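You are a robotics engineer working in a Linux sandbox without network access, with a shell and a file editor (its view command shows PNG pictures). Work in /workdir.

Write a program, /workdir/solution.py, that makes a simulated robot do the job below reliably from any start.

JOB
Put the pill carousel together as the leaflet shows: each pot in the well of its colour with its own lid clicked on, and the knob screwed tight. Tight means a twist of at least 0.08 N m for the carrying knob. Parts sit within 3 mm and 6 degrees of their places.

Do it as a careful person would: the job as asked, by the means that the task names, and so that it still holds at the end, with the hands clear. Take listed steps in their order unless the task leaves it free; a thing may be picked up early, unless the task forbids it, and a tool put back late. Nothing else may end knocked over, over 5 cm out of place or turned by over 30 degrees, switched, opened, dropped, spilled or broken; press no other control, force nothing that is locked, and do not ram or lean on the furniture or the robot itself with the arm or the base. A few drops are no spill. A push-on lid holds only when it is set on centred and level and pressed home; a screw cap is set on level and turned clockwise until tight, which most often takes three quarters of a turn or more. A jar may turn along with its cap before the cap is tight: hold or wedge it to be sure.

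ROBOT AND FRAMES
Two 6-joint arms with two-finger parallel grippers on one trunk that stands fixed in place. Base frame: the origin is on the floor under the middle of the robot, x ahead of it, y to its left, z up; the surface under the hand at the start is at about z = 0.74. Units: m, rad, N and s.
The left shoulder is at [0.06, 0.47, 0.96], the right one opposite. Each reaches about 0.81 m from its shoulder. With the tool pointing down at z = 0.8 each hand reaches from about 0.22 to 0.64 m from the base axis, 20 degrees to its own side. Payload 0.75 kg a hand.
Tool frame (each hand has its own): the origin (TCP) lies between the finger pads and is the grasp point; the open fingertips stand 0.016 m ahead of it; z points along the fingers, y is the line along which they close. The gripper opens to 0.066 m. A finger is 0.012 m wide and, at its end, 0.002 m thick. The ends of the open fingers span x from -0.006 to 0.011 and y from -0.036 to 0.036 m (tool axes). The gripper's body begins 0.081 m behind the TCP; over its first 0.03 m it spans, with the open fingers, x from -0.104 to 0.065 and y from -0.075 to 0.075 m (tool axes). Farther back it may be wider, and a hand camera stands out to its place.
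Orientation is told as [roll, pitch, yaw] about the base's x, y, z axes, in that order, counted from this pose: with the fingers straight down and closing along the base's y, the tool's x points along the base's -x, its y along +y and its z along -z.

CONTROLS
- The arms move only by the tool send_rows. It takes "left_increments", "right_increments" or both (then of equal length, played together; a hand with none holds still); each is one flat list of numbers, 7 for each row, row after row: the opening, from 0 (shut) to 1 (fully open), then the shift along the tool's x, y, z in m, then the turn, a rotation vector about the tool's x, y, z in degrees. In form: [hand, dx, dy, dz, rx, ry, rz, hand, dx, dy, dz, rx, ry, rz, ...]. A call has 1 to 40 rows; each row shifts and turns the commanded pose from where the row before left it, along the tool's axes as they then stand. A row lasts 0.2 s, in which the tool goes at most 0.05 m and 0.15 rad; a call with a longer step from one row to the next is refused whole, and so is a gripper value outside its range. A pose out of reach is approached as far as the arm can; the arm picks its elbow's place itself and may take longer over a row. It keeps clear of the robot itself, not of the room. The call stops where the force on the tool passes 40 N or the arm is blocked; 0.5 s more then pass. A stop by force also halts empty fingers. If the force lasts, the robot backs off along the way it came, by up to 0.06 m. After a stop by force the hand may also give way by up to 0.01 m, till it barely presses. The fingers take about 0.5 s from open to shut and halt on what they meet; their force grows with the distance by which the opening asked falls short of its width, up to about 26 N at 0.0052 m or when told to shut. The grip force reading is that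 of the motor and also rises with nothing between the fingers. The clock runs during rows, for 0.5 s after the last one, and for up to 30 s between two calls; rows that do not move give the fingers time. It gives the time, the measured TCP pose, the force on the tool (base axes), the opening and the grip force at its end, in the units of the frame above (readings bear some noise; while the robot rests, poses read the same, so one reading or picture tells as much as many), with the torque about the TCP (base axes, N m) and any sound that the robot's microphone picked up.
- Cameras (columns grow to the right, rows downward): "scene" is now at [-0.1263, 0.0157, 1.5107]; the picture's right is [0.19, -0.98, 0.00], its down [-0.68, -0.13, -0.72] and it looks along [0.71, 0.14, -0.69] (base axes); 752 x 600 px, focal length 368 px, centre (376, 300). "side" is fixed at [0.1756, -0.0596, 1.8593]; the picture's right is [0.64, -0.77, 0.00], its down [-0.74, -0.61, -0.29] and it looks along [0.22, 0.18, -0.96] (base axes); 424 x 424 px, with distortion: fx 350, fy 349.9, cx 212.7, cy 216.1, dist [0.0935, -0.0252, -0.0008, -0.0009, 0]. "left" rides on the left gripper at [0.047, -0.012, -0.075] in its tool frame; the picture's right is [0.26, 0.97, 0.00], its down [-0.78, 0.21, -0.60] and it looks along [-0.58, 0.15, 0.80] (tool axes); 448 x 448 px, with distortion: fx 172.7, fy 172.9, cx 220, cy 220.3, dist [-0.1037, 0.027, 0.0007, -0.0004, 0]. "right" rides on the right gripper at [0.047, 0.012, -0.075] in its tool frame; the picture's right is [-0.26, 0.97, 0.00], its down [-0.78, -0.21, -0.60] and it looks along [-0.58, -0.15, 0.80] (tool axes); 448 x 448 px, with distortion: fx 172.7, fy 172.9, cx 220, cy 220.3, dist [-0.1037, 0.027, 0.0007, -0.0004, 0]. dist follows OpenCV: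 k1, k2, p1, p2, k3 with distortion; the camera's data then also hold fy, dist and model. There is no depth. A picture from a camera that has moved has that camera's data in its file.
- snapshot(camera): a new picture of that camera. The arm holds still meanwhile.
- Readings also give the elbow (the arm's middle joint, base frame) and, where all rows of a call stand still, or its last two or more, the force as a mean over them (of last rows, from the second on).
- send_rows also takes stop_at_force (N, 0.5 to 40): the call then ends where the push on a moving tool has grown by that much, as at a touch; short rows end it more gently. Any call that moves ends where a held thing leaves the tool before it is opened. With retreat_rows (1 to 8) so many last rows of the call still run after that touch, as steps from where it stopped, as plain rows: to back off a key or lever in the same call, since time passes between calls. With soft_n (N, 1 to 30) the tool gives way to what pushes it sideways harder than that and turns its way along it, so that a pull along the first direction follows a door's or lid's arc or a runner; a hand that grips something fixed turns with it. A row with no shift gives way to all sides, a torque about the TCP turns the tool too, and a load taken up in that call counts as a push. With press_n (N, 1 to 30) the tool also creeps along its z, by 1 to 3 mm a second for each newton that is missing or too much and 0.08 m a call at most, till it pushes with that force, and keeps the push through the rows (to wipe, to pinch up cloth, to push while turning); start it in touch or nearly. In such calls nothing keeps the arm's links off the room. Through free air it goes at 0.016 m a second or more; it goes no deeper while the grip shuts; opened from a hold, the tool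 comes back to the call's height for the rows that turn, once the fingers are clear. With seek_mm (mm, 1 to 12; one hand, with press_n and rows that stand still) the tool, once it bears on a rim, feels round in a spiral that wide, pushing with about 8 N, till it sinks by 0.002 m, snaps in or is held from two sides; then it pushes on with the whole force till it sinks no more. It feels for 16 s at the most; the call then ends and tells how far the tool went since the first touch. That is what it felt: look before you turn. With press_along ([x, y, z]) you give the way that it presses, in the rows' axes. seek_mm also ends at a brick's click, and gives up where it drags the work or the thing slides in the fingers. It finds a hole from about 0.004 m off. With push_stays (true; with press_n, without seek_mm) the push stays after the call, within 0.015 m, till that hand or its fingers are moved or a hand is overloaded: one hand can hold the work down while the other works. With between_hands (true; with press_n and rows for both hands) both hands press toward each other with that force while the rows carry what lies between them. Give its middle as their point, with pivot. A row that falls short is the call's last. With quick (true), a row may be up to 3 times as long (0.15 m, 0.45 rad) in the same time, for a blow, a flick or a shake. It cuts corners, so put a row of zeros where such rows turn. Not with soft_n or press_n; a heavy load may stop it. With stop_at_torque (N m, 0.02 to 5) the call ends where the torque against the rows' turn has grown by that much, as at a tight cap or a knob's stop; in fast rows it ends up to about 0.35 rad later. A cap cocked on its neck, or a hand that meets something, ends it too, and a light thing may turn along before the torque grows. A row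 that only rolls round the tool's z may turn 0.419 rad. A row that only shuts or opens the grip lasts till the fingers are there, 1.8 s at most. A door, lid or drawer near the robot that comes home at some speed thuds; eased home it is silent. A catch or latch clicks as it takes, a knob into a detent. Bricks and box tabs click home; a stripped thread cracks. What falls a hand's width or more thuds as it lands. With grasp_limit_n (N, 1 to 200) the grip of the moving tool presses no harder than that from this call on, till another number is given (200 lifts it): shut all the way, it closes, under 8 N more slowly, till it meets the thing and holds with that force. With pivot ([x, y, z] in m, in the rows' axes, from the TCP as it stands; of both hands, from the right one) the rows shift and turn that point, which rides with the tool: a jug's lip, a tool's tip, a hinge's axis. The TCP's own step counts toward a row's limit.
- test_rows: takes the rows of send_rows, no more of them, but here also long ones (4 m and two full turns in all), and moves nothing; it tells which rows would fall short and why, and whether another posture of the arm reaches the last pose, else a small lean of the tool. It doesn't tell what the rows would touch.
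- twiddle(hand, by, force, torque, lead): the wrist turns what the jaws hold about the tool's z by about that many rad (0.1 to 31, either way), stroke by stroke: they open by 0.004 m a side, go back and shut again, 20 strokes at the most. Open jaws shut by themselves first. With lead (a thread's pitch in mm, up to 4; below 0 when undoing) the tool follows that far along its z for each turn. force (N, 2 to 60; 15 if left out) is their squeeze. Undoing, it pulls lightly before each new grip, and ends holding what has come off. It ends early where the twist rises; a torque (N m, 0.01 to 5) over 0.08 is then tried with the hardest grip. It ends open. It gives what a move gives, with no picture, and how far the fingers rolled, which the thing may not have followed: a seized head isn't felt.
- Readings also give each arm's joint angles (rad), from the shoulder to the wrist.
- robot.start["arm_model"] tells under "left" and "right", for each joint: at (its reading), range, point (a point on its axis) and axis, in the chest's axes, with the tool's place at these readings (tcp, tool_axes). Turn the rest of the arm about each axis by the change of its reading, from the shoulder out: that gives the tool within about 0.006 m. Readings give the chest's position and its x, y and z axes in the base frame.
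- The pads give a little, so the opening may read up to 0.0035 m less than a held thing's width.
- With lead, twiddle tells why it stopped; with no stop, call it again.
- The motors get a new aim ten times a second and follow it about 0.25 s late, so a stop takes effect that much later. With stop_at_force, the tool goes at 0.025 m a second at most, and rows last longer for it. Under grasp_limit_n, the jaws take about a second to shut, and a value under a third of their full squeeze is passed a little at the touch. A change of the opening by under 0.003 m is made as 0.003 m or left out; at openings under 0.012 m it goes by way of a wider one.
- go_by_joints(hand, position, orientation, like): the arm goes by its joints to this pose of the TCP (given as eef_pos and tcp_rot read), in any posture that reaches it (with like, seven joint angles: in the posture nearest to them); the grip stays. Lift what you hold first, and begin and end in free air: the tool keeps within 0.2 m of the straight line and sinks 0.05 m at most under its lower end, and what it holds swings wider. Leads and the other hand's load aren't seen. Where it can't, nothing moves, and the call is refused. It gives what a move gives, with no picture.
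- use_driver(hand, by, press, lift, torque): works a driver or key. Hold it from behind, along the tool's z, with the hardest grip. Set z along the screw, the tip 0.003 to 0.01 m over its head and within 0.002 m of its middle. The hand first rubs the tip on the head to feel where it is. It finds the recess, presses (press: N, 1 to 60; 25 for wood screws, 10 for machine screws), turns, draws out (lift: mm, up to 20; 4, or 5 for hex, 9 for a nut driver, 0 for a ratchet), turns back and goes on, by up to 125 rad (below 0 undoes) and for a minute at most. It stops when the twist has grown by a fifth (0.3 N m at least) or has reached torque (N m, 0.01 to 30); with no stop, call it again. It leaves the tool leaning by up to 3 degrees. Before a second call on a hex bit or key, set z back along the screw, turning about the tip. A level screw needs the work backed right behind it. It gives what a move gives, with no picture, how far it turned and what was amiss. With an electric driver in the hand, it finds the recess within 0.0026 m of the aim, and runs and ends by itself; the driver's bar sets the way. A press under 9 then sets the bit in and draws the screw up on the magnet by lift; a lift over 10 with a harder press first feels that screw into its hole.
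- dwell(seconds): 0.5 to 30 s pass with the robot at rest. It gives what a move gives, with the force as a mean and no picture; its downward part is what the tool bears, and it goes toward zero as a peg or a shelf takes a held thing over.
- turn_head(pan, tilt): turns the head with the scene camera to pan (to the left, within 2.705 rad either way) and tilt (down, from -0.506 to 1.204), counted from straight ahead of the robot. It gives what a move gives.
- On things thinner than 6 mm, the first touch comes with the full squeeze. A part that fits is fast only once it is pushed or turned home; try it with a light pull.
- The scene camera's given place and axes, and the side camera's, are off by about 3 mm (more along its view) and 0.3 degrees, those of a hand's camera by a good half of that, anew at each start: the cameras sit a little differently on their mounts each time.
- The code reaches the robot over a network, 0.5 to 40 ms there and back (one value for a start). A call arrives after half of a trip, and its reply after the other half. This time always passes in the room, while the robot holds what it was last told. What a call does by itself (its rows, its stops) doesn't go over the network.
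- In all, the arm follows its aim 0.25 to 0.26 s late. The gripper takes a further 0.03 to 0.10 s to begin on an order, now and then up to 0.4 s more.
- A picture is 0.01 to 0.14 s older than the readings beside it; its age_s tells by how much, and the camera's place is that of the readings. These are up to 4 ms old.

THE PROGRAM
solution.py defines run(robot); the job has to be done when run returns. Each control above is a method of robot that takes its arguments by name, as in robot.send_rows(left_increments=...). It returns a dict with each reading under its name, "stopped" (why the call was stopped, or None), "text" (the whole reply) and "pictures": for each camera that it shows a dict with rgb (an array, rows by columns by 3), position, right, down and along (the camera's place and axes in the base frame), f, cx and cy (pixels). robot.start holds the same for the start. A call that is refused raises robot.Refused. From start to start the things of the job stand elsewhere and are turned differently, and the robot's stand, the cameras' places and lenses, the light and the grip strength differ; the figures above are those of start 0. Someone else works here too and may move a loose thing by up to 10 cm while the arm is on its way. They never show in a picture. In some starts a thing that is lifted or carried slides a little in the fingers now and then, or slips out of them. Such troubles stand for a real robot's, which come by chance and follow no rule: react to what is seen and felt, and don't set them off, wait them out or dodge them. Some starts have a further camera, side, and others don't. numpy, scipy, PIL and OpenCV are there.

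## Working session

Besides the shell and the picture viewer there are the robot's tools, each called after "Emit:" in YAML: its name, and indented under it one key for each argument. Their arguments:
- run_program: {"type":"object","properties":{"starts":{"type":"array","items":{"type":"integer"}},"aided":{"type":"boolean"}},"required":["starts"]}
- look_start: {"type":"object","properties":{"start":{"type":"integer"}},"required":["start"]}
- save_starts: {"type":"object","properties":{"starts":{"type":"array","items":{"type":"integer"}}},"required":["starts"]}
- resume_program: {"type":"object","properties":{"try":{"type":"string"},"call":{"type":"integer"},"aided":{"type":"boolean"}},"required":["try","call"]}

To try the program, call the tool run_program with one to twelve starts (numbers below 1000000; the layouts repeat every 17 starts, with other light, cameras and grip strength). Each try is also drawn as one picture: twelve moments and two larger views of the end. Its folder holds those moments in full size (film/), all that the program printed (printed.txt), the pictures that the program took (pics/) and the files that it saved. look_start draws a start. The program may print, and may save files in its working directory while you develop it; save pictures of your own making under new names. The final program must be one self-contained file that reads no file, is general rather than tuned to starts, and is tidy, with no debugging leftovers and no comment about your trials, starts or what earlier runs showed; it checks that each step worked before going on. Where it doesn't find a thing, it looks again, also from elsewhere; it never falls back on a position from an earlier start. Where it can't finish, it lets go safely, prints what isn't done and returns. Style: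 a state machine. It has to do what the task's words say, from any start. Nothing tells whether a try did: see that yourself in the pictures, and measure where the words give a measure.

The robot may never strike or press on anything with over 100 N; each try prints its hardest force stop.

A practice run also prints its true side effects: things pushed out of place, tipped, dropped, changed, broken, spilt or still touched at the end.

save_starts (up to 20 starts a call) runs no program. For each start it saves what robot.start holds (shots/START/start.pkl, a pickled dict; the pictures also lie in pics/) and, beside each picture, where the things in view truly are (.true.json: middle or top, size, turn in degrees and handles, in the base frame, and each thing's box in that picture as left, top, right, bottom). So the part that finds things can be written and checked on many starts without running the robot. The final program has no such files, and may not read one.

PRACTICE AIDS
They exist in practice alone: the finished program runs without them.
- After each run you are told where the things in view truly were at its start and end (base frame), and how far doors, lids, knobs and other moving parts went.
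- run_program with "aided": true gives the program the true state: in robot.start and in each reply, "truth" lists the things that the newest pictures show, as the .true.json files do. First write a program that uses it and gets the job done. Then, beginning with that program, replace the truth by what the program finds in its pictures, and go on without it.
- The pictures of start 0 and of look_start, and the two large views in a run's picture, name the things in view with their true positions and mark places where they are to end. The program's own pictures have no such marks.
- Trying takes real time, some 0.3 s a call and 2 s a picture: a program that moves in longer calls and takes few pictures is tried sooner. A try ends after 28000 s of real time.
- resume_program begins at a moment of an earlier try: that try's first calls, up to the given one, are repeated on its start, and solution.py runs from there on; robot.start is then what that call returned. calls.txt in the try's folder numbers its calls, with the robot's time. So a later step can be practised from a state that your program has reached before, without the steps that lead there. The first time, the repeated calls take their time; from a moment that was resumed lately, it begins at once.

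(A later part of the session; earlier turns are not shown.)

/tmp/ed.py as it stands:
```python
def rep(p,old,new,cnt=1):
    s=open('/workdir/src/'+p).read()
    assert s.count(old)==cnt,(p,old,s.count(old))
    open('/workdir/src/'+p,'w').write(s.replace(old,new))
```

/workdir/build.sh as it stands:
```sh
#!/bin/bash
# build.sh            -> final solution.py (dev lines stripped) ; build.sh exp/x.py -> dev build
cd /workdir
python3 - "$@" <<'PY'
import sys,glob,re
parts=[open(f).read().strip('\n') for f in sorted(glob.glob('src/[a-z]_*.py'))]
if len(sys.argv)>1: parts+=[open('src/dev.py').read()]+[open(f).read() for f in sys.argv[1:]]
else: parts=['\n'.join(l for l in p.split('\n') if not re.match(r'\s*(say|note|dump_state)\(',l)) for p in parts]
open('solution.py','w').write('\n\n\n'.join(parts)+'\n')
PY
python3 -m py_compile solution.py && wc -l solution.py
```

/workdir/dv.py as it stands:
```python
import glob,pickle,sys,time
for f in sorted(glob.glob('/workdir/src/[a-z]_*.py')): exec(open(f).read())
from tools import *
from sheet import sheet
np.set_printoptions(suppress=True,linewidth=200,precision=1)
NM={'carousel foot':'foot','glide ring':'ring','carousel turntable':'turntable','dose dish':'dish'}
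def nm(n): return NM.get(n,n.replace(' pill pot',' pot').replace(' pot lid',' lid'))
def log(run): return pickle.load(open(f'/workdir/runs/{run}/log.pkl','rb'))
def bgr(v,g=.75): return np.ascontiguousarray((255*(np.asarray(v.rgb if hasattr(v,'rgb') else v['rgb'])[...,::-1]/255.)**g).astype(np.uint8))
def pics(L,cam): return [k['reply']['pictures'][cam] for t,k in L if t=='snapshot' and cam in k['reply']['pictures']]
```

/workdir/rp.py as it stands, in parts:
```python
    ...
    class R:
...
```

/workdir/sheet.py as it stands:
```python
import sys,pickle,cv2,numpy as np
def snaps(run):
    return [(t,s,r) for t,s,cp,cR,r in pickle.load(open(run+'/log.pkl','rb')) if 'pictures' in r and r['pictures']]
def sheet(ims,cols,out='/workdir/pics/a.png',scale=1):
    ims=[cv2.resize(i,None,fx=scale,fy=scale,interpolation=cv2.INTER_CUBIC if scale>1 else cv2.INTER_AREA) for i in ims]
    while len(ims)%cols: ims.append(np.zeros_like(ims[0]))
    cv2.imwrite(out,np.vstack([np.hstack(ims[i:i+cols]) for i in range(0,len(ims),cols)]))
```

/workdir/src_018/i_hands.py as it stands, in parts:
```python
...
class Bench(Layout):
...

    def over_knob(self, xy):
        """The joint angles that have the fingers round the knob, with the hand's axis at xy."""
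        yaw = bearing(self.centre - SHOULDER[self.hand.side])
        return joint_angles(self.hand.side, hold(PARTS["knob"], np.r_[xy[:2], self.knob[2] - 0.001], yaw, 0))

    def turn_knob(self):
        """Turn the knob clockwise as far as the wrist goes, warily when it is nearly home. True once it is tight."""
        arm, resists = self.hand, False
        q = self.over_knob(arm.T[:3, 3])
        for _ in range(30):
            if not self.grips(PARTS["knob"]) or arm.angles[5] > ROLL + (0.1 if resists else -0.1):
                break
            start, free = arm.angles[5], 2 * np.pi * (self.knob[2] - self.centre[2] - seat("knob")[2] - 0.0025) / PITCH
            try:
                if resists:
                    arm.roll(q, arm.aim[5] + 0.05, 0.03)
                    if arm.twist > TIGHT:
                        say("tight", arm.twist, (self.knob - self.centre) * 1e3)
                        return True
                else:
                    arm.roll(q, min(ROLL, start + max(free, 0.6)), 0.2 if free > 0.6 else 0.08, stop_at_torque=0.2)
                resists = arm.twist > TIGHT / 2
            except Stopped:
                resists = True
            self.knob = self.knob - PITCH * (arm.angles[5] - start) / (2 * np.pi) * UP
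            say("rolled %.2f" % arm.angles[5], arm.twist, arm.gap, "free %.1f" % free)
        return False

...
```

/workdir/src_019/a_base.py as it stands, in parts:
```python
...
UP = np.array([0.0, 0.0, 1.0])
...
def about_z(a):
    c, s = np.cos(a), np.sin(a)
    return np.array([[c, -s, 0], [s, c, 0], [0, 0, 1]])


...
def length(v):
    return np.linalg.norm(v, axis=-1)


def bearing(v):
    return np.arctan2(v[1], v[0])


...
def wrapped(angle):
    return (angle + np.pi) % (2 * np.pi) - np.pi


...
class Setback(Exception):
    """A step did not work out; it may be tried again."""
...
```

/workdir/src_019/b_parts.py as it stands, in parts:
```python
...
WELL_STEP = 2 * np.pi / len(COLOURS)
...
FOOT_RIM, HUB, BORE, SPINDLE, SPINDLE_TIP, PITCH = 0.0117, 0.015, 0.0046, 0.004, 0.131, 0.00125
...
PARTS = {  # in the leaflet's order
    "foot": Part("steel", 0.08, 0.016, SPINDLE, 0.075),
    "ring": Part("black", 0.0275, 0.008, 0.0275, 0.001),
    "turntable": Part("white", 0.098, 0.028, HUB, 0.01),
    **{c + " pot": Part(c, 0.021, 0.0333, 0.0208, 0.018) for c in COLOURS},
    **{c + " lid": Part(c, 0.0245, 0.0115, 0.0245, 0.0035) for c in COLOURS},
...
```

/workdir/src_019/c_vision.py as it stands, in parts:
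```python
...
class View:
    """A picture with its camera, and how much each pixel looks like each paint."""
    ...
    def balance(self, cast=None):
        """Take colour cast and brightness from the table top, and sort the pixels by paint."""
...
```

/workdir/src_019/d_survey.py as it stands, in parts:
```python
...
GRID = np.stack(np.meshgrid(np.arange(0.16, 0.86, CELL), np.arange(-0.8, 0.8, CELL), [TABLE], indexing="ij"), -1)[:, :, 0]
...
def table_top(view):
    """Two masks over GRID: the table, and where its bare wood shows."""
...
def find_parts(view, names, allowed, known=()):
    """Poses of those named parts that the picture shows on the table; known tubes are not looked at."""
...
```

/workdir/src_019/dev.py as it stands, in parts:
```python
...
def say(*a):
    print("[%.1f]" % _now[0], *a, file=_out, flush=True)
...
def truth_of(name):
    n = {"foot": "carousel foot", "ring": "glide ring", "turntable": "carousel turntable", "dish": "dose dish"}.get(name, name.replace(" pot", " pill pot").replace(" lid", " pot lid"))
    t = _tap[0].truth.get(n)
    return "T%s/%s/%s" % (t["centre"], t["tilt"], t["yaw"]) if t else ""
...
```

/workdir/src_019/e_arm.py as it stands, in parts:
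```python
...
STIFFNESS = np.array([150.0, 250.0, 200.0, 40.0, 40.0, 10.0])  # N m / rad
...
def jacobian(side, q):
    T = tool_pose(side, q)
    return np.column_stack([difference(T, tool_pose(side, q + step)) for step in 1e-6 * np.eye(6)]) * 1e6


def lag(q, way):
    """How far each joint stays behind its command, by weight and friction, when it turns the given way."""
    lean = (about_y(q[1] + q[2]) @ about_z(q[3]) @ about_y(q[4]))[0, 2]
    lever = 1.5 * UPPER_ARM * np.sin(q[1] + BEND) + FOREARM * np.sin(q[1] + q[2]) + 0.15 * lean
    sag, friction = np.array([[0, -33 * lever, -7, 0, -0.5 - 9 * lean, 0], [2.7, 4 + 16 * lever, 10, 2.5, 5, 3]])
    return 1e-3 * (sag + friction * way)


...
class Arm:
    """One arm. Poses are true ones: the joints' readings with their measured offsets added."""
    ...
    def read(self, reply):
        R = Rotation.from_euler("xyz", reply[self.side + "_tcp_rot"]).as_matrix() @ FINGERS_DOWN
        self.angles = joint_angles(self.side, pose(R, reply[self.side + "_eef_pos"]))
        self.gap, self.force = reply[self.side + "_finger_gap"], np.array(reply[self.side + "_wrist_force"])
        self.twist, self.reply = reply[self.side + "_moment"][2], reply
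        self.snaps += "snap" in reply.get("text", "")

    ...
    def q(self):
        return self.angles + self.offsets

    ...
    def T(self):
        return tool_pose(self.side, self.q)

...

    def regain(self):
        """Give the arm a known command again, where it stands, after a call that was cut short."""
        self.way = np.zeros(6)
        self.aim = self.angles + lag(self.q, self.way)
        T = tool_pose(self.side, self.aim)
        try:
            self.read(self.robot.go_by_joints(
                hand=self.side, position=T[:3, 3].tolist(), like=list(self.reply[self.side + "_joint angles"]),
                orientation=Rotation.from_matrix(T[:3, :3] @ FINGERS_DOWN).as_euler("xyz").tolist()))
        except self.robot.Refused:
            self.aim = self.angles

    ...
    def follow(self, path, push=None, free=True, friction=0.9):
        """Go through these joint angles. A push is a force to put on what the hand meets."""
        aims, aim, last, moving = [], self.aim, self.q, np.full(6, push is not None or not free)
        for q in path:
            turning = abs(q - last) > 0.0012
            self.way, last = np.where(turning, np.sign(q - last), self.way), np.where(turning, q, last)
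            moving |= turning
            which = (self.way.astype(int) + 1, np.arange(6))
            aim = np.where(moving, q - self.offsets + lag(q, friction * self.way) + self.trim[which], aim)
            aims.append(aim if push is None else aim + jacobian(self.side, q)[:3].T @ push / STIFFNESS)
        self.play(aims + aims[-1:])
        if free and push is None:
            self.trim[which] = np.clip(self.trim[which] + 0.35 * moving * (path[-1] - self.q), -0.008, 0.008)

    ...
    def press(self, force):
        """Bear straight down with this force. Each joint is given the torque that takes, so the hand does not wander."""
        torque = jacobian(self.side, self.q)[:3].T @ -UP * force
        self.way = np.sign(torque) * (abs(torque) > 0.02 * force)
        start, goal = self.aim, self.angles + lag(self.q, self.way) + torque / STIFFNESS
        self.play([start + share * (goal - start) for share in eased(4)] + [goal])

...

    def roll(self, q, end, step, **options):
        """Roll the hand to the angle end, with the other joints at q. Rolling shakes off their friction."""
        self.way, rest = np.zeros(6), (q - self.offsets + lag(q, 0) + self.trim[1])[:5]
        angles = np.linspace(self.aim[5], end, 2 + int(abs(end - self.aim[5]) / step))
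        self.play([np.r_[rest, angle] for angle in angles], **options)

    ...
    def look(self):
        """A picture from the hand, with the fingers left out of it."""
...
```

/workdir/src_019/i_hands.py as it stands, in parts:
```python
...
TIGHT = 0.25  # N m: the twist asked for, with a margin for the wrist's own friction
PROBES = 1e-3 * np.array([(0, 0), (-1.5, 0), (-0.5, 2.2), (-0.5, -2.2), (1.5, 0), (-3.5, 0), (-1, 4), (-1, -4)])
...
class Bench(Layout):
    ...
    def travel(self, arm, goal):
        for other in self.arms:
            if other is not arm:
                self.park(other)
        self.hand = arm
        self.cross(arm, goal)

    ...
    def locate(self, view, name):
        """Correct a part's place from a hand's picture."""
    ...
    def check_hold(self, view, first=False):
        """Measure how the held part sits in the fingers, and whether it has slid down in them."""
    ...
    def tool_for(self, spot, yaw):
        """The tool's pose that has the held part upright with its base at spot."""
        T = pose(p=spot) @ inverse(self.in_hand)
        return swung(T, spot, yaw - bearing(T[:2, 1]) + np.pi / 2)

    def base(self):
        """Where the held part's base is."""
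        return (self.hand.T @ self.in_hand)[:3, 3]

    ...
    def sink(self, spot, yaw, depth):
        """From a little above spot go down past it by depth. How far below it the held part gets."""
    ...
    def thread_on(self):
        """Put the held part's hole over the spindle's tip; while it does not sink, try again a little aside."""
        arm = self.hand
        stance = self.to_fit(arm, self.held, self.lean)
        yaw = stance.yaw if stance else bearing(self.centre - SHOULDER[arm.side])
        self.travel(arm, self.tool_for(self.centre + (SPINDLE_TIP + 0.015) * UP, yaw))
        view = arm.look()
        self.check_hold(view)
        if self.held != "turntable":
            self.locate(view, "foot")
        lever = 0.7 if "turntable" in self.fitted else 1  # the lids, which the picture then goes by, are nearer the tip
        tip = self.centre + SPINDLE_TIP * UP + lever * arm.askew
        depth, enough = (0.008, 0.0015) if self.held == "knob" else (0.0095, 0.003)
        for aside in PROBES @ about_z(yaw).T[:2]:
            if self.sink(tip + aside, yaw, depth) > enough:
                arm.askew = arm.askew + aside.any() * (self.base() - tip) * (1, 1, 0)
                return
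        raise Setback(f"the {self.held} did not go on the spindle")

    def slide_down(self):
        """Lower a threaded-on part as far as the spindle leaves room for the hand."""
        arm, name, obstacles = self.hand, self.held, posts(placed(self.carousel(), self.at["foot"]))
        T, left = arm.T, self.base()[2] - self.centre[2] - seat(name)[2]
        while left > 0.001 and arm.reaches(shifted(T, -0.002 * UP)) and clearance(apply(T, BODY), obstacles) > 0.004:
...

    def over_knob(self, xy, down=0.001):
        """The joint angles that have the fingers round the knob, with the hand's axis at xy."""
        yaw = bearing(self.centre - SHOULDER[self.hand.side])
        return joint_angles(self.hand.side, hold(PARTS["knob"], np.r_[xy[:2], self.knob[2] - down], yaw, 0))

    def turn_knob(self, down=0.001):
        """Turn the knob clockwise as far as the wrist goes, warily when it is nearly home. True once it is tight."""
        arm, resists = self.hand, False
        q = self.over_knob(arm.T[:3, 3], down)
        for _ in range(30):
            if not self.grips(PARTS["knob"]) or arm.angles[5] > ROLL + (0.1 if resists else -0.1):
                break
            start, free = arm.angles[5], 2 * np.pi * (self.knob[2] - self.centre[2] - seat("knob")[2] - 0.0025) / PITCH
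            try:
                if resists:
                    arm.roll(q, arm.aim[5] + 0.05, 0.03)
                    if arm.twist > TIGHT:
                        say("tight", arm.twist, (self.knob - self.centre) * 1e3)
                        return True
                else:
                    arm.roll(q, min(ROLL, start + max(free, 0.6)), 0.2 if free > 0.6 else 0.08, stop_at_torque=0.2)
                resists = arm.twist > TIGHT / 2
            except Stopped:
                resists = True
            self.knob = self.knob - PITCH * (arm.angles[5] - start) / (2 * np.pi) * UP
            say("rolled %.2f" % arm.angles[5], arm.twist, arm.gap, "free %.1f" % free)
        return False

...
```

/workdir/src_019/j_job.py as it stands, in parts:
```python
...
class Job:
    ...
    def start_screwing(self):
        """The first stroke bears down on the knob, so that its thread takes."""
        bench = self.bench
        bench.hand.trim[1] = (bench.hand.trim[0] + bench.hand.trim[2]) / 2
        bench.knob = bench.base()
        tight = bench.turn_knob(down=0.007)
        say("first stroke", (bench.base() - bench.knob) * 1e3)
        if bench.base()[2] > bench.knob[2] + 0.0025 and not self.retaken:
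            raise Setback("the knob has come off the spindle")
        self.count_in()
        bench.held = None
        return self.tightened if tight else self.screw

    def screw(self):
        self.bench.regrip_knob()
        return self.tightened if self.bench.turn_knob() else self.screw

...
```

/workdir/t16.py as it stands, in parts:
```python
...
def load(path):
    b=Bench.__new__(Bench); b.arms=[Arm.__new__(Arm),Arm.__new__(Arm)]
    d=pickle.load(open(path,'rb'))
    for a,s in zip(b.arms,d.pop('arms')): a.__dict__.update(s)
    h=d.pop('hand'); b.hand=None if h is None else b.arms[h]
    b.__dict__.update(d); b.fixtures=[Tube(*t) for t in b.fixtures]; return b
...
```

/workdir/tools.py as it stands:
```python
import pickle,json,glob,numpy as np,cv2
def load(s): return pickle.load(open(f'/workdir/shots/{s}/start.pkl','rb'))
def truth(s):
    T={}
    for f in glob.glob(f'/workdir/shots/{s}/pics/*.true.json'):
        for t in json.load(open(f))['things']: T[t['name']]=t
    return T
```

```bash
cd /workdir && cat > t48.py <<'E'
exec(open('/workdir/rp.py').read())
run=sys.argv[1];t0,t1=float(sys.argv[2]),float(sys.argv[3])
for t,k in log(run):
    if 'args' in k and t0<=k['reply'].get('t',-1)<=t1:
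        r=k['reply'];tr=r.get('truth') or [];tr=tr.get('things') if isinstance(tr,dict) else tr;tt={nm(x['name']):x for x in tr}
        print('%.1f'%r['t'],t[:9],np.array(r['left_eef_pos'])*1e3,'roll %.2f'%r['left_joint angles'][6],'F',np.array(r['left_wrist_force']),'M',r['left_moment'],r['left_finger_gap'],r['left_gripper_force'],[(tt[n]['centre'],tt[n]['tilt'],tt[n]['yaw']) for n in('foot',) if n in tt],'STOP' if r.get('stopped') else '')
E
python3 t48.py 019_start30 936 977; python3 t48.py 019_start72 808 862
```

```text
936.6 send_rows [439.9  93.2 875.2] roll -2.48 F [ 1.8 -0.7  0.3] M [0.02, 0.07, 0.01] 0.0351 21.5 [([0.44, 0.096, 0.806], 0, -122.0)] 
938.2 send_rows [440.5  93.8 874.9] roll -2.73 F [ 9.3 -8.6  0. ] M [0.24, 0.22, 0.03] 0.0351 20.7 [([0.441, 0.096, 0.806], 0, -122.0)] 
939.5 send_rows [440.5  92.5 875.2] roll -2.73 F [ 6.1 -6.5 -2.6] M [0.11, 0.14, 0.03] 0.053 0.0 [([0.441, 0.096, 0.805], 0, -122.0)] 
943.0 send_rows [440.2  93.7 874.6] roll 2.76 F [ 12.1 -12.7  -0.4] M [0.15, 0.21, 0.09] 0.053 0.1 [([0.441, 0.096, 0.805], 0, -122.0)] 
944.4 send_rows [440.8  94.4 874.9] roll 2.76 F [ 6.1 -6.2  0.5] M [0.06, 0.05, -0.01] 0.0339 20.6 [([0.441, 0.096, 0.806], 0, -122.0)] 
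946.8 send_rows [441.   94.5 874.8] roll 2.18 F [ 3.4 -4.1 -1.8] M [-0.02, -0.15, 0.03] 0.0339 20.7 [([0.441, 0.096, 0.806], 0, -122.0)] 
949.1 send_rows [441.1  94.7 874.7] roll 1.59 F [ 6.1 -4.9 -0.5] M [0.03, -0.07, 0.02] 0.0339 20.8 [([0.44, 0.097, 0.806], 0, -122.0)] 
951.5 send_rows [440.4  95.2 874.5] roll 1.01 F [ 3.7 -3.6 -2.3] M [-0.01, -0.22, 0.04] 0.0339 21.2 [([0.439, 0.098, 0.806], 0, -123.0)] 
953.8 send_rows [440.3  95.4 874.4] roll 0.43 F [-0.1  0.9 -2.8] M [-0.16, -0.31, 0.09] 0.0339 20.8 [([0.439, 0.098, 0.806], 0, -123.0)] 
956.0 send_rows [441.2  96.4 874.2] roll 0.03 F [-0.1  0.2 -0.2] M [0.12, 0.21, -0.17] 0.0339 20.8 [([0.44, 0.1, 0.806], 0, -133.0)] STOP
956.7 go_by_joi [441.2  96.5 874.2] roll 0.03 F [-4.8  3.9 -0.3] M [-0.23, -0.22, -0.01] 0.0339 20.6 [([0.44, 0.1, 0.806], 0, -133.0)] 
957.9 send_rows [440.5  97.2 874.6] roll -0.01 F [ 4.7 -4.4 -4.5] M [0.15, 0.17, 0.04] 0.0339 20.7 [([0.439, 0.101, 0.806], 0, -135.0)] 
961.0 send_rows [441.6  97.9 874.3] roll -0.59 F [ 1.9 -1.  -4.9] M [0.22, 0.06, 0.1] 0.0339 21.1 [([0.441, 0.102, 0.806], 0, -165.0)] 
963.7 send_rows [442.3  99.5 874.8] roll -1.19 F [-0.8  2.4 -5.9] M [0.06, -0.02, 0.09] 0.0339 20.8 [([0.442, 0.103, 0.806], 0, 161.0)] 
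966.0 send_rows [441.5  98.  874.9] roll -1.78 F [ 1.4 -1.  -5.8] M [0.09, 0.02, 0.05] 0.0339 20.8 [([0.442, 0.101, 0.806], 0, 127.0)] 
968.4 send_rows [441.   96.7 874.7] roll -2.38 F [ 2.7 -2.8 -4.1] M [0.24, 0.17, 0.03] 0.0339 21.0 [([0.442, 0.099, 0.806], 0, 93.0)] 
970.5 send_rows [440.9  96.6 874.6] roll -2.72 F [ 4.  -5.4 -3.1] M [0.27, 0.04, 0.15] 0.0339 21.4 [([0.442, 0.099, 0.806], 0, 73.0)] 
971.6 send_rows [441.2  96.8 874.6] roll -2.77 F [ 5.4 -6.1 -2.3] M [0.28, 0.17, 0.18] 0.0339 21.3 [([0.442, 0.099, 0.806], 0, 70.0)] 
972.7 send_rows [441.5  97.  874.6] roll -2.82 F [ 5.4 -5.1 -3. ] M [0.16, -0.15, 0.24] 0.0339 20.5 [([0.442, 0.099, 0.806], 0, 68.0)] 
973.9 send_rows [441.6  97.5 874.6] roll -2.87 F [ 6.1 -7.  -0.8] M [0.35, 0.18, 0.4] 0.0339 20.7 [([0.442, 0.099, 0.806], 0, 65.0)] 
975.2 send_rows [442.1  96.4 875.5] roll -2.90 F [ 9.6 -8.8 -2.7] M [0.18, 0.15, 0.02] 0.053 0.0 [([0.442, 0.099, 0.805], 0, 65.0)] 
976.5 send_rows [442.8  95.  906.6] roll -2.90 F [ 1.3 -1.  -6.8] M [-0.19, -0.21, -0.03] 0.053 0.1 [([0.442, 0.099, 0.805], 0, 65.0)] 
808.3 send_rows [433.8  50.3 877.5] roll 2.75 F [-1.1  1.5  0.8] M [-0.23, -0.04, 0.03] 0.0338 32.9 [([0.435, 0.052, 0.806], 0, -127.0)] 
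811.5 send_rows [433.8  50.7 877.2] roll 2.16 F [  9.  -10.4   0. ] M [0.08, 0.19, -0.02] 0.0338 33.5 [([0.435, 0.052, 0.806], 0, -127.0)] 
813.8 send_rows [433.9  50.8 877.1] roll 1.57 F [-7.1  7.4 -3. ] M [-0.32, -0.18, -0.01] 0.0338 32.2 [([0.435, 0.052, 0.806], 0, -127.0)] 
816.1 send_rows [433.9  50.7 877. ] roll 0.98 F [ 1.6 -1.  -0.1] M [-0.14, 0.01, 0.04] 0.0338 32.8 [([0.435, 0.053, 0.806], 0, -127.0)] 
818.5 send_rows [433.4  51.3 877.1] roll 0.40 F [-8.5  8.2 -3.7] M [-0.41, -0.24, 0.12] 0.0338 33.4 [([0.434, 0.053, 0.806], 0, -127.0)] 
820.8 send_rows [433.7  51.3 877. ] roll -0.18 F [-5.5  7.8 -2.8] M [-0.31, -0.11, 0.05] 0.0338 33.0 [([0.435, 0.054, 0.806], 0, -144.0)] 
823.0 send_rows [433.4  51.5 877. ] roll -0.45 F [-0.8  0.8 -0.5] M [0.0, 0.19, -0.15] 0.0338 33.0 [([0.434, 0.054, 0.806], 0, -160.0)] STOP
823.8 go_by_joi [433.4  51.5 877. ] roll -0.45 F [ 1.4 -1.3  0.1] M [0.08, -0.08, -0.01] 0.0338 33.4 [([0.434, 0.054, 0.806], 0, -160.0)] 
824.9 send_rows [433.5  51.5 877. ] roll -0.48 F [-1.   0.7 -0.2] M [0.0, 0.02, 0.16] 0.0338 33.2 [([0.434, 0.054, 0.806], 0, -160.0)] 
826.0 send_rows [433.9  52.3 877.2] roll -0.54 F [-8.4 10.  -3.3] M [-0.23, 0.12, 0.07] 0.0338 32.9 [([0.435, 0.055, 0.806], 0, -163.0)] 
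828.8 send_rows [436.4  52.8 877.5] roll -1.11 F [ 6.3 -7.5 -0.3] M [0.21, 0.45, 0.19] 0.0338 33.2 [([0.438, 0.055, 0.806], 0, 164.0)] 
829.9 send_rows [433.1  49.9 877.2] roll -1.18 F [-1.1 -0.5  0.7] M [-0.06, -0.03, 0.09] 0.0338 33.4 [([0.435, 0.052, 0.806], 0, 160.0)] 
832.5 send_rows [434.8  51.7 877.2] roll -1.44 F [-0.3  2.3  0.9] M [-0.09, 0.08, -0.14] 0.0338 32.8 [([0.436, 0.054, 0.806], 0, 144.0)] STOP
833.2 go_by_joi [434.9  51.7 877.2] roll -1.44 F [ 7.8 -8.2 -0.1] M [0.23, 0.07, -0.07] 0.0338 32.8 [([0.436, 0.054, 0.805], 0, 144.0)] 
834.6 send_rows [435.3  52.5 877.2] roll -1.48 F [ 2.1 -3.6 -0.5] M [0.15, -0.02, 0.14] 0.0338 33.1 [([0.437, 0.055, 0.806], 0, 143.0)] 
835.8 send_rows [435.5  52.7 877.2] roll -1.52 F [-0.4  2.8  0.2] M [0.09, 0.0, 0.13] 0.0338 32.8 [([0.437, 0.055, 0.806], 0, 141.0)] 
837.0 send_rows [435.8  53.  877.2] roll -1.58 F [-6.4  9.5 -2.5] M [-0.34, -0.17, 0.14] 0.0338 33.4 [([0.437, 0.055, 0.806], 0, 138.0)] 
838.1 send_rows [435.7  53.2 877.2] roll -1.62 F [-1.7  3.7 -0.9] M [-0.19, -0.01, 0.19] 0.0338 33.1 [([0.437, 0.055, 0.806], 0, 135.0)] 
839.2 send_rows [436.   53.4 877.2] roll -1.67 F [-7.9 10.  -2.3] M [-0.39, -0.17, 0.19] 0.0338 33.2 [([0.438, 0.056, 0.806], 0, 132.0)] 
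840.4 send_rows [436.5  53.5 877.2] roll -1.71 F [-0.9  2.6 -0.8] M [-0.28, -0.14, 0.25] 0.0338 32.8 [([0.438, 0.056, 0.806], 0, 130.0)] 
841.5 send_rows [436.7  53.8 877.3] roll -1.77 F [-8.9 10.1 -3.9] M [-0.39, -0.19, 0.11] 0.0338 33.1 [([0.438, 0.056, 0.806], 0, 127.0)] 
844.7 send_rows [436.7  53.7 877.3] roll -2.36 F [-7.   8.6 -1.8] M [-0.32, -0.22, 0.13] 0.0338 33.1 [([0.438, 0.056, 0.806], 0, 93.0)] 
845.8 send_rows [436.8  53.9 877.3] roll -2.40 F [-8.5 10.5 -2.5] M [-0.34, -0.19, 0.14] 0.0338 32.8 [([0.438, 0.056, 0.806], 0, 90.0)] 
847.0 send_rows [436.6  53.8 877.3] roll -2.45 F [-8.7 12.1 -3.4] M [-0.34, -0.14, 0.1] 0.0338 32.9 [([0.438, 0.056, 0.806], 0, 88.0)] 
848.9 send_rows [435.9  53.  877.2] roll -2.73 F [  8.1 -10.3   2.2] M [0.19, 0.33, 0.12] 0.0338 32.9 [([0.437, 0.055, 0.805], 0, 72.0)] 
850.2 send_rows [435.9  51.5 880.8] roll -2.75 F [ 2.3 -1.4 -1.3] M [0.11, 0.2, 0.05] 0.0528 0.1 [([0.437, 0.055, 0.805], 0, 72.0)] 
853.8 send_rows [435.5  52.3 876.9] roll 2.75 F [ 2.9 -4.1 -2.6] M [0.13, 0.14, 0.0] 0.0528 0.1 [([0.437, 0.055, 0.805], 0, 72.0)] 
855.2 send_rows [436.2  53.  877.1] roll 2.75 F [1.1 0.1 0.3] M [-0.03, -0.02, -0.01] 0.0348 33.2 [([0.437, 0.055, 0.806], 0, 72.0)] 
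857.5 send_rows [437.5  54.7 877.4] roll 2.18 F [-2.5  2.1 -0.2] M [-0.04, -0.14, 0.28] 0.0338 33.2 [([0.439, 0.057, 0.806], 0, 51.0)] 
858.7 send_rows [437.5  55.  877.4] roll 2.13 F [-4.9  4.9 -1.7] M [-0.11, -0.16, 0.25] 0.0338 32.4 [([0.439, 0.057, 0.806], 0, 48.0)] 
859.8 send_rows [437.4  55.1 877.4] roll 2.08 F [-3.8  4.8 -1.4] M [-0.14, -0.13, 0.28] 0.0338 33.3 [([0.438, 0.057, 0.806], 0, 45.0)] 
861.1 send_rows [437.3  54.2 877.7] roll 2.05 F [ 4.8 -5.1  0.1] M [0.12, 0.21, 0.02] 0.0528 0.1 [([0.438, 0.057, 0.805], 0, 45.0)] 
```

```bash
cd /workdir && python3 - <<'E'
from ed import rep
rep('e_arm.py','''        self.twist, self.reply = reply[self.side + "_moment"][2], reply
''','''        self.twist, self.reply = -R[:, 2] @ reply[self.side + "_moment"], reply
''')
rep('e_arm.py','''            aims.append(aim if push is None else aim + jacobian(self.side, q)[:3].T @ push / STIFFNESS)
''','''            aims.append(aim if push is None else aim + self.strain(q, push))
''')
rep('e_arm.py','''    def regain(self):''','''    def strain(self, q, force):
        """How far past the angles q the joints have to be commanded for the hand to exert a force."""
        return jacobian(self.side, q)[:3].T @ force / STIFFNESS

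    def regain(self):''')
rep('e_arm.py','''        torque = jacobian(self.side, self.q)[:3].T @ -UP * force
        self.way = np.sign(torque) * (abs(torque) > 0.02 * force)
        start, goal = self.aim, self.angles + lag(self.q, self.way) + torque / STIFFNESS
''','''        strain = self.strain(self.q, -force * UP)
        self.way = np.sign(strain) * (abs(strain) * STIFFNESS > 0.02 * force)
        start, goal = self.aim, self.angles + lag(self.q, self.way) + strain
''')
rep('e_arm.py','''    def roll(self, q, end, step, **options):
        """Roll the hand to the angle end, with the other joints at q. Rolling shakes off their friction."""
        self.way, rest = np.zeros(6), (q - self.offsets + lag(q, 0) + self.trim[1])[:5]
''','''    def roll(self, q, end, step, weight=0.0, **options):
        """Roll the hand to the angle end, bearing down with the other joints at q. Rolling shakes off their friction."""
        self.way, rest = np.zeros(6), (q - self.offsets + lag(q, 0) + self.trim[1] + self.strain(q, -weight * UP))[:5]
''')
s=open('src/i_hands.py').read()
a=s.index('        self.travel(arm, self.tool_for(self.centre + (SPINDLE_TIP + 0.015) * UP, yaw))');b=s.index('        raise Setback(f"the {self.held} did not go on the spindle")')
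s=s[:a]+'''        lever = 0.7 if "turntable" in self.fitted else 1  # the lids, which the picture then goes by, are nearer the tip
        depth, enough = (0.008, 0.0015) if self.held == "knob" else (0.0095, 0.003)
        for aside in PROBES @ about_z(yaw).T[:2]:
            self.travel(arm, self.tool_for(self.centre + (SPINDLE_TIP + 0.015) * UP, yaw))
            view = arm.look()
            self.check_hold(view)
            if self.held != "turntable":
                self.locate(view, "foot")
            tip = self.centre + SPINDLE_TIP * UP + lever * arm.askew
            if self.sink(tip + aside, yaw, depth) > enough:
                arm.askew = arm.askew + aside.any() * (self.base() - tip) * (1, 1, 0)
                return
'''+s[b:]
open('src/i_hands.py','w').write(s)
rep('i_hands.py','''    def over_knob(self, xy, down=0.001):''','''    def over_knob(self, xy):''')
rep('i_hands.py','''self.knob[2] - down], yaw, 0))''','''self.knob[2] - 0.001], yaw, 0))''')
rep('i_hands.py','''    def turn_knob(self, down=0.001):
        """Turn the knob clockwise as far as the wrist goes, warily when it is nearly home. True once it is tight."""''','''    def turn_knob(self):
        """Turn the knob clockwise as far as the wrist goes, warily when it is nearly home. True once it is tight.

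        Bearing down on it makes its thread take, and holds the foot against the twist."""''')
rep('i_hands.py','''        q = self.over_knob(arm.T[:3, 3], down)''','''        q = self.over_knob(arm.T[:3, 3])''')
rep('i_hands.py','''                    arm.roll(q, arm.aim[5] + 0.05, 0.03)
                    if arm.twist > TIGHT:
                        say("tight", arm.twist, (self.knob - self.centre) * 1e3)
''','''                    arm.roll(q, arm.aim[5] + 0.04, 0.03, weight=7)
                    if arm.twist > TIGHT:
                        say("tight", arm.twist, (self.knob - self.centre) * 1e3)
                        arm.regain()
''')
rep('i_hands.py','''0.2 if free > 0.6 else 0.08, stop_at_torque=0.2)''','''0.2 if free > 0.6 else 0.08, weight=4, stop_at_torque=0.2)''')
rep('i_hands.py','''            say("rolled %.2f" % arm.angles[5], arm.twist, arm.gap, "free %.1f" % free)''','''            say("rolled %.2f" % arm.angles[5], "%.2f" % arm.twist, arm.gap, "free %.1f" % free, arm.force, truth_of("foot"))''')
rep('j_job.py','''        """The first stroke bears down on the knob, so that its thread takes."""
''','')
rep('j_job.py','''bench.turn_knob(down=0.007)''','''bench.turn_knob()''')
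E
./build.sh exp/full.py; python3 - <<'E'
exec(open('/workdir/rp.py').read())
L=log('019_start30');a=Arm.__new__(Arm);a.side='left';a.snaps=0
for t,k in L:
    if t=='send_rows' and 946<k['reply']['t']<975: a.read(k['reply']);print('%.2f'%a.twist,k['reply']['left_moment'][2],end=' | ')
E
```

```text
1834 solution.py
0.03 0.03 | 0.02 0.02 | 0.04 0.04 | 0.10 0.09 | -0.18 -0.17 | 0.03 0.04 | 0.09 0.1 | 0.09 0.09 | 0.05 0.05 | 0.02 0.03 | 0.14 0.15 | 0.17 0.18 | 0.24 0.24 | 0.39 0.4 | 
```

Emit:
save_starts:
  starts: [2001,2002,2003,2004,2005,2006,2007,2008,2009,2010,2011,2012,2013,2014,2015,2016,2017,2018,2019,2020]

```text
shots/2001: start.pkl, pics/000_scene.true.json, pics/000_right.true.json, pics/000_left.true.json, pics/000_side.true.json
shots/2002: start.pkl, pics/000_scene.true.json, pics/000_right.true.json, pics/000_left.true.json, pics/000_side.true.json
shots/2003: start.pkl, pics/000_scene.true.json, pics/000_right.true.json, pics/000_left.true.json, pics/000_side.true.json
shots/2004: start.pkl, pics/000_scene.true.json, pics/000_right.true.json, pics/000_left.true.json, pics/000_side.true.json
shots/2005: start.pkl, pics/000_scene.true.json, pics/000_right.true.json, pics/000_left.true.json, pics/000_side.true.json
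shots/2006: start.pkl, pics/000_scene.true.json, pics/000_right.true.json, pics/000_left.true.json, pics/000_side.true.json
shots/2007: start.pkl, pics/000_scene.true.json, pics/000_right.true.json, pics/000_left.true.json, pics/000_side.true.json
shots/2008: start.pkl, pics/000_scene.true.json, pics/000_right.true.json, pics/000_left.true.json, pics/000_side.true.json
shots/2009: start.pkl, pics/000_scene.true.json, pics/000_right.true.json, pics/000_left.true.json, pics/000_side.true.json
shots/2010: start.pkl, pics/000_scene.true.json, pics/000_right.true.json, pics/000_left.true.json, pics/000_side.true.json
shots/2011: start.pkl, pics/000_scene.true.json, pics/000_right.true.json, pics/000_left.true.json, pics/000_side.true.json
shots/2012: start.pkl, pics/000_scene.true.json, pics/000_right.true.json, pics/000_left.true.json, pics/000_side.true.json
shots/2013: start.pkl, pics/000_scene.true.json, pics/000_right.true.json, pics/000_left.true.json, pics/000_side.true.json
shots/2014: start.pkl, pics/000_scene.true.json, pics/000_right.true.json, pics/000_left.true.json, pics/000_side.true.json
shots/2015: start.pkl, pics/000_scene.true.json, pics/000_right.true.json, pics/000_left.true.json, pics/000_side.true.json
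shots/2016: start.pkl, pics/000_scene.true.json, pics/000_right.true.json, pics/000_left.true.json, pics/000_side.true.json
shots/2017: start.pkl, pics/000_scene.true.json, pics/000_right.true.json, pics/000_left.true.json, pics/000_side.true.json
shots/2018: start.pkl, pics/000_scene.true.json, pics/000_right.true.json, pics/000_left.true.json, pics/000_side.true.json
shots/2019: start.pkl, pics/000_scene.true.json, pics/000_right.true.json, pics/000_left.true.json, pics/000_side.true.json
shots/2020: start.pkl, pics/000_scene.true.json, pics/000_right.true.json, pics/000_left.true.json, pics/000_side.true.json
```

Emit:
save_starts:
  starts: [2021,2022,2023,2024,2025,2026,2027,2028,2029,2030,2031,2032,2033,2034,2035,2036,2037,2038,2039,2040]

```text
shots/2021: start.pkl, pics/000_scene.true.json, pics/000_right.true.json, pics/000_left.true.json, pics/000_side.true.json
shots/2022: start.pkl, pics/000_scene.true.json, pics/000_right.true.json, pics/000_left.true.json, pics/000_side.true.json
shots/2023: start.pkl, pics/000_scene.true.json, pics/000_right.true.json, pics/000_left.true.json, pics/000_side.true.json
shots/2024: start.pkl, pics/000_scene.true.json, pics/000_right.true.json, pics/000_left.true.json, pics/000_side.true.json
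shots/2025: start.pkl, pics/000_scene.true.json, pics/000_right.true.json, pics/000_left.true.json, pics/000_side.true.json
shots/2026: start.pkl, pics/000_scene.true.json, pics/000_right.true.json, pics/000_left.true.json, pics/000_side.true.json
shots/2027: start.pkl, pics/000_scene.true.json, pics/000_right.true.json, pics/000_left.true.json, pics/000_side.true.json
shots/2028: start.pkl, pics/000_scene.true.json, pics/000_right.true.json, pics/000_left.true.json, pics/000_side.true.json
shots/2029: start.pkl, pics/000_scene.true.json, pics/000_right.true.json, pics/000_left.true.json, pics/000_side.true.json
shots/2030: start.pkl, pics/000_scene.true.json, pics/000_right.true.json, pics/000_left.true.json, pics/000_side.true.json
shots/2031: start.pkl, pics/000_scene.true.json, pics/000_right.true.json, pics/000_left.true.json, pics/000_side.true.json
shots/2032: start.pkl, pics/000_scene.true.json, pics/000_right.true.json, pics/000_left.true.json, pics/000_side.true.json
shots/2033: start.pkl, pics/000_scene.true.json, pics/000_right.true.json, pics/000_left.true.json, pics/000_side.true.json
shots/2034: start.pkl, pics/000_scene.true.json, pics/000_right.true.json, pics/000_left.true.json, pics/000_side.true.json
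shots/2035: start.pkl, pics/000_scene.true.json, pics/000_right.true.json, pics/000_left.true.json, pics/000_side.true.json
shots/2036: start.pkl, pics/000_scene.true.json, pics/000_right.true.json, pics/000_left.true.json, pics/000_side.true.json
shots/2037: start.pkl, pics/000_scene.true.json, pics/000_right.true.json, pics/000_left.true.json, pics/000_side.true.json
shots/2038: start.pkl, pics/000_scene.true.json, pics/000_right.true.json, pics/000_left.true.json, pics/000_side.true.json
shots/2039: start.pkl, pics/000_scene.true.json, pics/000_right.true.json, pics/000_left.true.json, pics/000_side.true.json
shots/2040: start.pkl, pics/000_scene.true.json, pics/000_right.true.json, pics/000_left.true.json, pics/000_side.true.json
```

Emit:
save_starts:
  starts: [2041,2042,2043,2044,2045,2046,2047,2048,2049,2050,2051,2052,2053,2054,2055,2056,2057,2058,2059,2060]

```text
shots/2041: start.pkl, pics/000_scene.true.json, pics/000_right.true.json, pics/000_left.true.json, pics/000_side.true.json
shots/2042: start.pkl, pics/000_scene.true.json, pics/000_right.true.json, pics/000_left.true.json, pics/000_side.true.json
shots/2043: start.pkl, pics/000_scene.true.json, pics/000_right.true.json, pics/000_left.true.json, pics/000_side.true.json
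shots/2044: start.pkl, pics/000_scene.true.json, pics/000_right.true.json, pics/000_left.true.json, pics/000_side.true.json
shots/2045: start.pkl, pics/000_scene.true.json, pics/000_right.true.json, pics/000_left.true.json, pics/000_side.true.json
shots/2046: start.pkl, pics/000_scene.true.json, pics/000_right.true.json, pics/000_left.true.json, pics/000_side.true.json
shots/2047: start.pkl, pics/000_scene.true.json, pics/000_right.true.json, pics/000_left.true.json, pics/000_side.true.json
shots/2048: start.pkl, pics/000_scene.true.json, pics/000_right.true.json, pics/000_left.true.json, pics/000_side.true.json
shots/2049: start.pkl, pics/000_scene.true.json, pics/000_right.true.json, pics/000_left.true.json, pics/000_side.true.json
shots/2050: start.pkl, pics/000_scene.true.json, pics/000_right.true.json, pics/000_left.true.json, pics/000_side.true.json
shots/2051: start.pkl, pics/000_scene.true.json, pics/000_right.true.json, pics/000_left.true.json, pics/000_side.true.json
shots/2052: start.pkl, pics/000_scene.true.json, pics/000_right.true.json, pics/000_left.true.json, pics/000_side.true.json
shots/2053: start.pkl, pics/000_scene.true.json, pics/000_right.true.json, pics/000_left.true.json, pics/000_side.true.json
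shots/2054: start.pkl, pics/000_scene.true.json, pics/000_right.true.json, pics/000_left.true.json, pics/000_side.true.json
shots/2055: start.pkl, pics/000_scene.true.json, pics/000_right.true.json, pics/000_left.true.json, pics/000_side.true.json
shots/2056: start.pkl, pics/000_scene.true.json, pics/000_right.true.json, pics/000_left.true.json, pics/000_side.true.json
shots/2057: start.pkl, pics/000_scene.true.json, pics/000_right.true.json, pics/000_left.true.json, pics/000_side.true.json
shots/2058: start.pkl, pics/000_scene.true.json, pics/000_right.true.json, pics/000_left.true.json, pics/000_side.true.json
shots/2059: start.pkl, pics/000_scene.true.json, pics/000_right.true.json, pics/000_left.true.json, pics/000_side.true.json
shots/2060: start.pkl, pics/000_scene.true.json, pics/000_right.true.json, pics/000_left.true.json, pics/000_side.true.json
```

```bash
cd /workdir && cat > t49.py <<'E'
exec(open('/workdir/dv.py').read())
import json
for s in map(int,sys.argv[1:]):
    v=View(load(s)['pictures']['scene']).balance();table,bare=table_top(v)
    F=find_parts(v,list(PARTS),table);T={nm(k):x for k,x in truth(s).items()}
    vis={nm(x['name']) for x in json.load(open(f'shots/{s}/pics/000_scene.true.json'))['things'] if 'box' in x}
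    E={n:(F[n][:2,3]-T[n]['centre'][:2])*1e3 for n in F if n in T};m=np.median(list(E.values()),0)
    bad={n:e.round() for n,e in E.items() if length(e-m)>6}
    ang=wrapped(bearing(F['turntable'][:2,0])-np.radians(T['turntable']['yaw']-90)+3*WELL_STEP) if 'turntable' in F else 9
    print(s,s%17,'cast %.2f %.2f'%tuple(v.cast),'L %.1f'%v.table_light,'x0 %.2f'%GRID[table][:,0].min(),'ang %.0f'%np.degrees(ang),[n+('*' if n in vis else '') for n in PARTS if n not in F],bad or '')
E
(python3 t49.py $(seq 2001 2030) > /tmp/o1.txt & python3 t49.py $(seq 2031 2060) > /tmp/o2.txt; wait); cat /tmp/o1.txt /tmp/o2.txt | sort -k2,2n
```

```text
2006 0 cast 0.06 0.02 L 4.6 x0 0.23 ang 0 ['orange pot*'] {'short column': array([11.,  5.])}
2023 0 cast -0.00 -0.00 L 4.3 x0 0.23 ang 1 ['orange pot'] {'short column': array([ 6., 15.])}
2040 0 cast 0.03 -0.03 L 4.4 x0 0.23 ang 1 [] {'short column': array([7., 5.])}
2057 0 cast -0.03 0.05 L 4.4 x0 0.23 ang 1 [] {'short column': array([5., 1.])}
2007 1 cast 0.03 -0.04 L 4.2 x0 0.23 ang 0 [] 
2024 1 cast -0.10 0.14 L 4.1 x0 0.23 ang -0 [] {'dish': array([4., 7.]), 'short column': array([ 7., 12.])}
2041 1 cast 0.06 -0.02 L 4.6 x0 0.24 ang -0 [] {'turntable': array([13.,  4.]), 'dish': array([12.,  5.]), 'short column': array([16., 13.])}
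2058 1 cast -0.00 -0.01 L 4.4 x0 0.23 ang -0 [] {'short column': array([10., 13.])}
2008 2 cast 0.10 -0.05 L 4.3 x0 0.24 ang 0 ['long column*'] {'short column': array([15.,  4.])}
2025 2 cast 0.13 -0.09 L 4.5 x0 0.23 ang 0 [] {'short column': array([11., 10.])}
2042 2 cast 0.05 -0.01 L 4.3 x0 0.22 ang 0 [] 
2059 2 cast 0.00 0.06 L 4.4 x0 0.24 ang 0 ['yellow pot'] {'turntable': array([14., 16.]), 'dish': array([11., 15.]), 'short column': array([13., 17.])}
2009 3 cast 0.06 0.05 L 4.6 x0 0.24 ang -1 [] {'green pot': array([16., -9.]), 'red pot': array([18., -3.]), 'pink pot': array([ 15., -12.]), 'short column': array([14.,  6.])}
2026 3 cast -0.13 0.18 L 4.3 x0 0.23 ang -0 [] {'short column': array([4., 7.])}
2043 3 cast -0.05 0.05 L 4.4 x0 0.24 ang -0 [] {'turntable': array([15.,  7.]), 'short column': array([16., 11.])}
2060 3 cast -0.01 -0.06 L 4.2 x0 0.24 ang -1 [] {'short column': array([18., 12.])}
2010 4 cast -0.01 -0.01 L 4.4 x0 0.22 ang 0 [] {'long column': array([ 601., -531.])}
2027 4 cast -0.05 0.05 L 4.6 x0 0.22 ang 0 [] {'long column': array([ 449., -488.])}
2044 4 cast -0.05 0.05 L 4.3 x0 0.23 ang 0 [] {'short column': array([15.,  6.]), 'long column': array([378., 104.])}
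2011 5 cast -0.02 -0.01 L 4.3 x0 0.23 ang -1 ['red pot', 'blue pot'] {'dish': array([9., 2.]), 'short column': array([9., 3.])}
2028 5 cast 0.05 -0.07 L 4.5 x0 0.24 ang -0 ['red pot', 'blue pot'] {'short column': array([11., 12.])}
2045 5 cast -0.05 0.07 L 4.4 x0 0.24 ang 0 ['red pot'] {'orange lid': array([18., -6.]), 'yellow pot': array([15., 26.]), 'short column': array([12.,  7.])}
2012 6 cast -0.02 0.06 L 4.3 x0 0.24 ang 0 [] {'short column': array([10.,  4.])}
2029 6 cast 0.03 0.08 L 4.6 x0 0.24 ang 0 [] {'green pot': array([ -8., -17.]), 'orange pot': array([-23.,  -0.]), 'short column': array([14.,  2.])}
2046 6 cast 0.02 -0.04 L 4.2 x0 0.22 ang -0 [] {'green pot': array([-9.,  6.]), 'short column': array([ 3., 11.])}
2013 7 cast -0.09 0.08 L 4.3 x0 0.22 ang 1 [] {'short column': array([6., 6.])}
2030 7 cast -0.02 0.05 L 4.5 x0 0.23 ang 0 [] {'short column': array([9., 6.])}
2047 7 cast 0.01 -0.06 L 4.4 x0 0.22 ang 0 [] {'short column': array([ 3., 10.])}
2014 8 cast 0.06 0.00 L 4.5 x0 0.28 ang -0 [] {'short column': array([8., 6.])}
2031 8 cast 0.04 -0.08 L 4.1 x0 0.28 ang 0 [] {'turntable': array([ 7., 11.]), 'short column': array([12., 14.])}
2048 8 cast 0.03 -0.04 L 4.3 x0 0.28 ang -0 ['purple pot*', 'red lid'] {'short column': array([7., 4.])}
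2015 9 cast -0.15 0.12 L 4.2 x0 0.23 ang 0 [] {'turntable': array([-1.,  8.]), 'dish': array([0., 8.]), 'blue pot': array([16.,  7.]), 'short column': array([ 3., 12.])}
2032 9 cast -0.02 0.11 L 4.5 x0 0.24 ang 1 [] {'short column': array([11., 11.])}
2049 9 cast 0.01 -0.01 L 4.6 x0 0.24 ang 0 [] {'dish': array([8., 8.]), 'short column': array([10., 12.])}
2016 10 cast 0.04 -0.04 L 4.2 x0 0.23 ang 0 [] {'turntable': array([10.,  8.]), 'orange lid': array([16., -2.]), 'dish': array([8., 8.]), 'short column': array([15.,  6.])}
2033 10 cast 0.02 -0.02 L 4.4 x0 0.23 ang 0 [] {'dish': array([7., 4.]), 'purple pot': array([14., -7.]), 'short column': array([14.,  3.])}
2050 10 cast 0.04 0.03 L 4.4 x0 0.22 ang 0 [] {'short column': array([8., 3.])}
2017 11 cast 0.01 -0.05 L 4.3 x0 0.23 ang -0 [] {'short column': array([8., 3.])}
2034 11 cast -0.00 0.06 L 4.1 x0 0.23 ang -0 [] {'orange lid': array([ 6., -4.]), 'short column': array([11.,  7.])}
2051 11 cast -0.02 0.01 L 4.2 x0 0.24 ang -0 [] 
2001 12 cast -0.01 0.05 L 4.4 x0 0.24 ang -0 [] {'dish': array([10.,  6.]), 'yellow pot': array([16., -3.])}
2018 12 cast 0.02 0.08 L 4.4 x0 0.24 ang -0 [] {'short column': array([11.,  3.])}
2035 12 cast 0.03 0.01 L 4.5 x0 0.23 ang -0 [] {'dish': array([7., 8.]), 'green pot': array([-7.,  4.]), 'short column': array([ 7., 10.])}
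2052 12 cast -0.04 0.05 L 4.4 x0 0.24 ang 0 [] {'dish': array([12.,  0.]), 'short column': array([11.,  2.])}
2002 13 cast 0.05 -0.07 L 4.3 x0 0.24 ang -0 ['yellow pot', 'blue pot'] {'short column': array([13.,  9.]), 'long column': array([  54., -454.])}
2019 13 cast 0.04 -0.00 L 4.2 x0 0.24 ang -1 [] {'short column': array([6., 7.])}
2036 13 cast 0.08 -0.00 L 4.4 x0 0.23 ang -0 ['blue pot'] 
2053 13 cast -0.02 -0.04 L 4.3 x0 0.24 ang -0 ['yellow pot', 'pink pot'] {'blue pot': array([17., -6.]), 'short column': array([12.,  8.])}
2003 14 cast -0.00 0.09 L 4.3 x0 0.24 ang 0 [] 
2020 14 cast -0.00 0.06 L 4.2 x0 0.23 ang 0 [] {'short column': array([ 6., 13.])}
2037 14 cast -0.00 0.07 L 4.4 x0 0.24 ang 0 [] {'foot': array([12.,  5.]), 'short column': array([9., 9.])}
2054 14 cast -0.00 0.04 L 4.3 x0 0.24 ang 0 [] {'foot': array([12.,  4.]), 'short column': array([5., 7.])}
2004 15 cast 0.03 -0.00 L 4.1 x0 0.23 ang 0 ['blue pot*'] {'short column': array([ 9., 13.])}
2021 15 cast 0.06 -0.02 L 4.3 x0 0.23 ang 0 [] 
2038 15 cast -0.03 -0.01 L 4.4 x0 0.23 ang 0 [] {'short column': array([11., 13.])}
2055 15 cast 0.01 0.02 L 4.2 x0 0.24 ang 0 [] {'yellow pot': array([-15., -10.]), 'short column': array([16., 16.])}
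2005 16 cast -0.08 0.08 L 4.4 x0 0.22 ang -0 [] {'short column': array([8., 6.])}
2022 16 cast 0.02 -0.02 L 4.5 x0 0.22 ang -0 [] {'short column': array([12.,  2.])}
2039 16 cast -0.01 0.08 L 4.4 x0 0.23 ang -0 [] {'short column': array([17.,  4.])}
2056 16 cast 0.06 0.02 L 4.2 x0 0.22 ang -0 [] 
```

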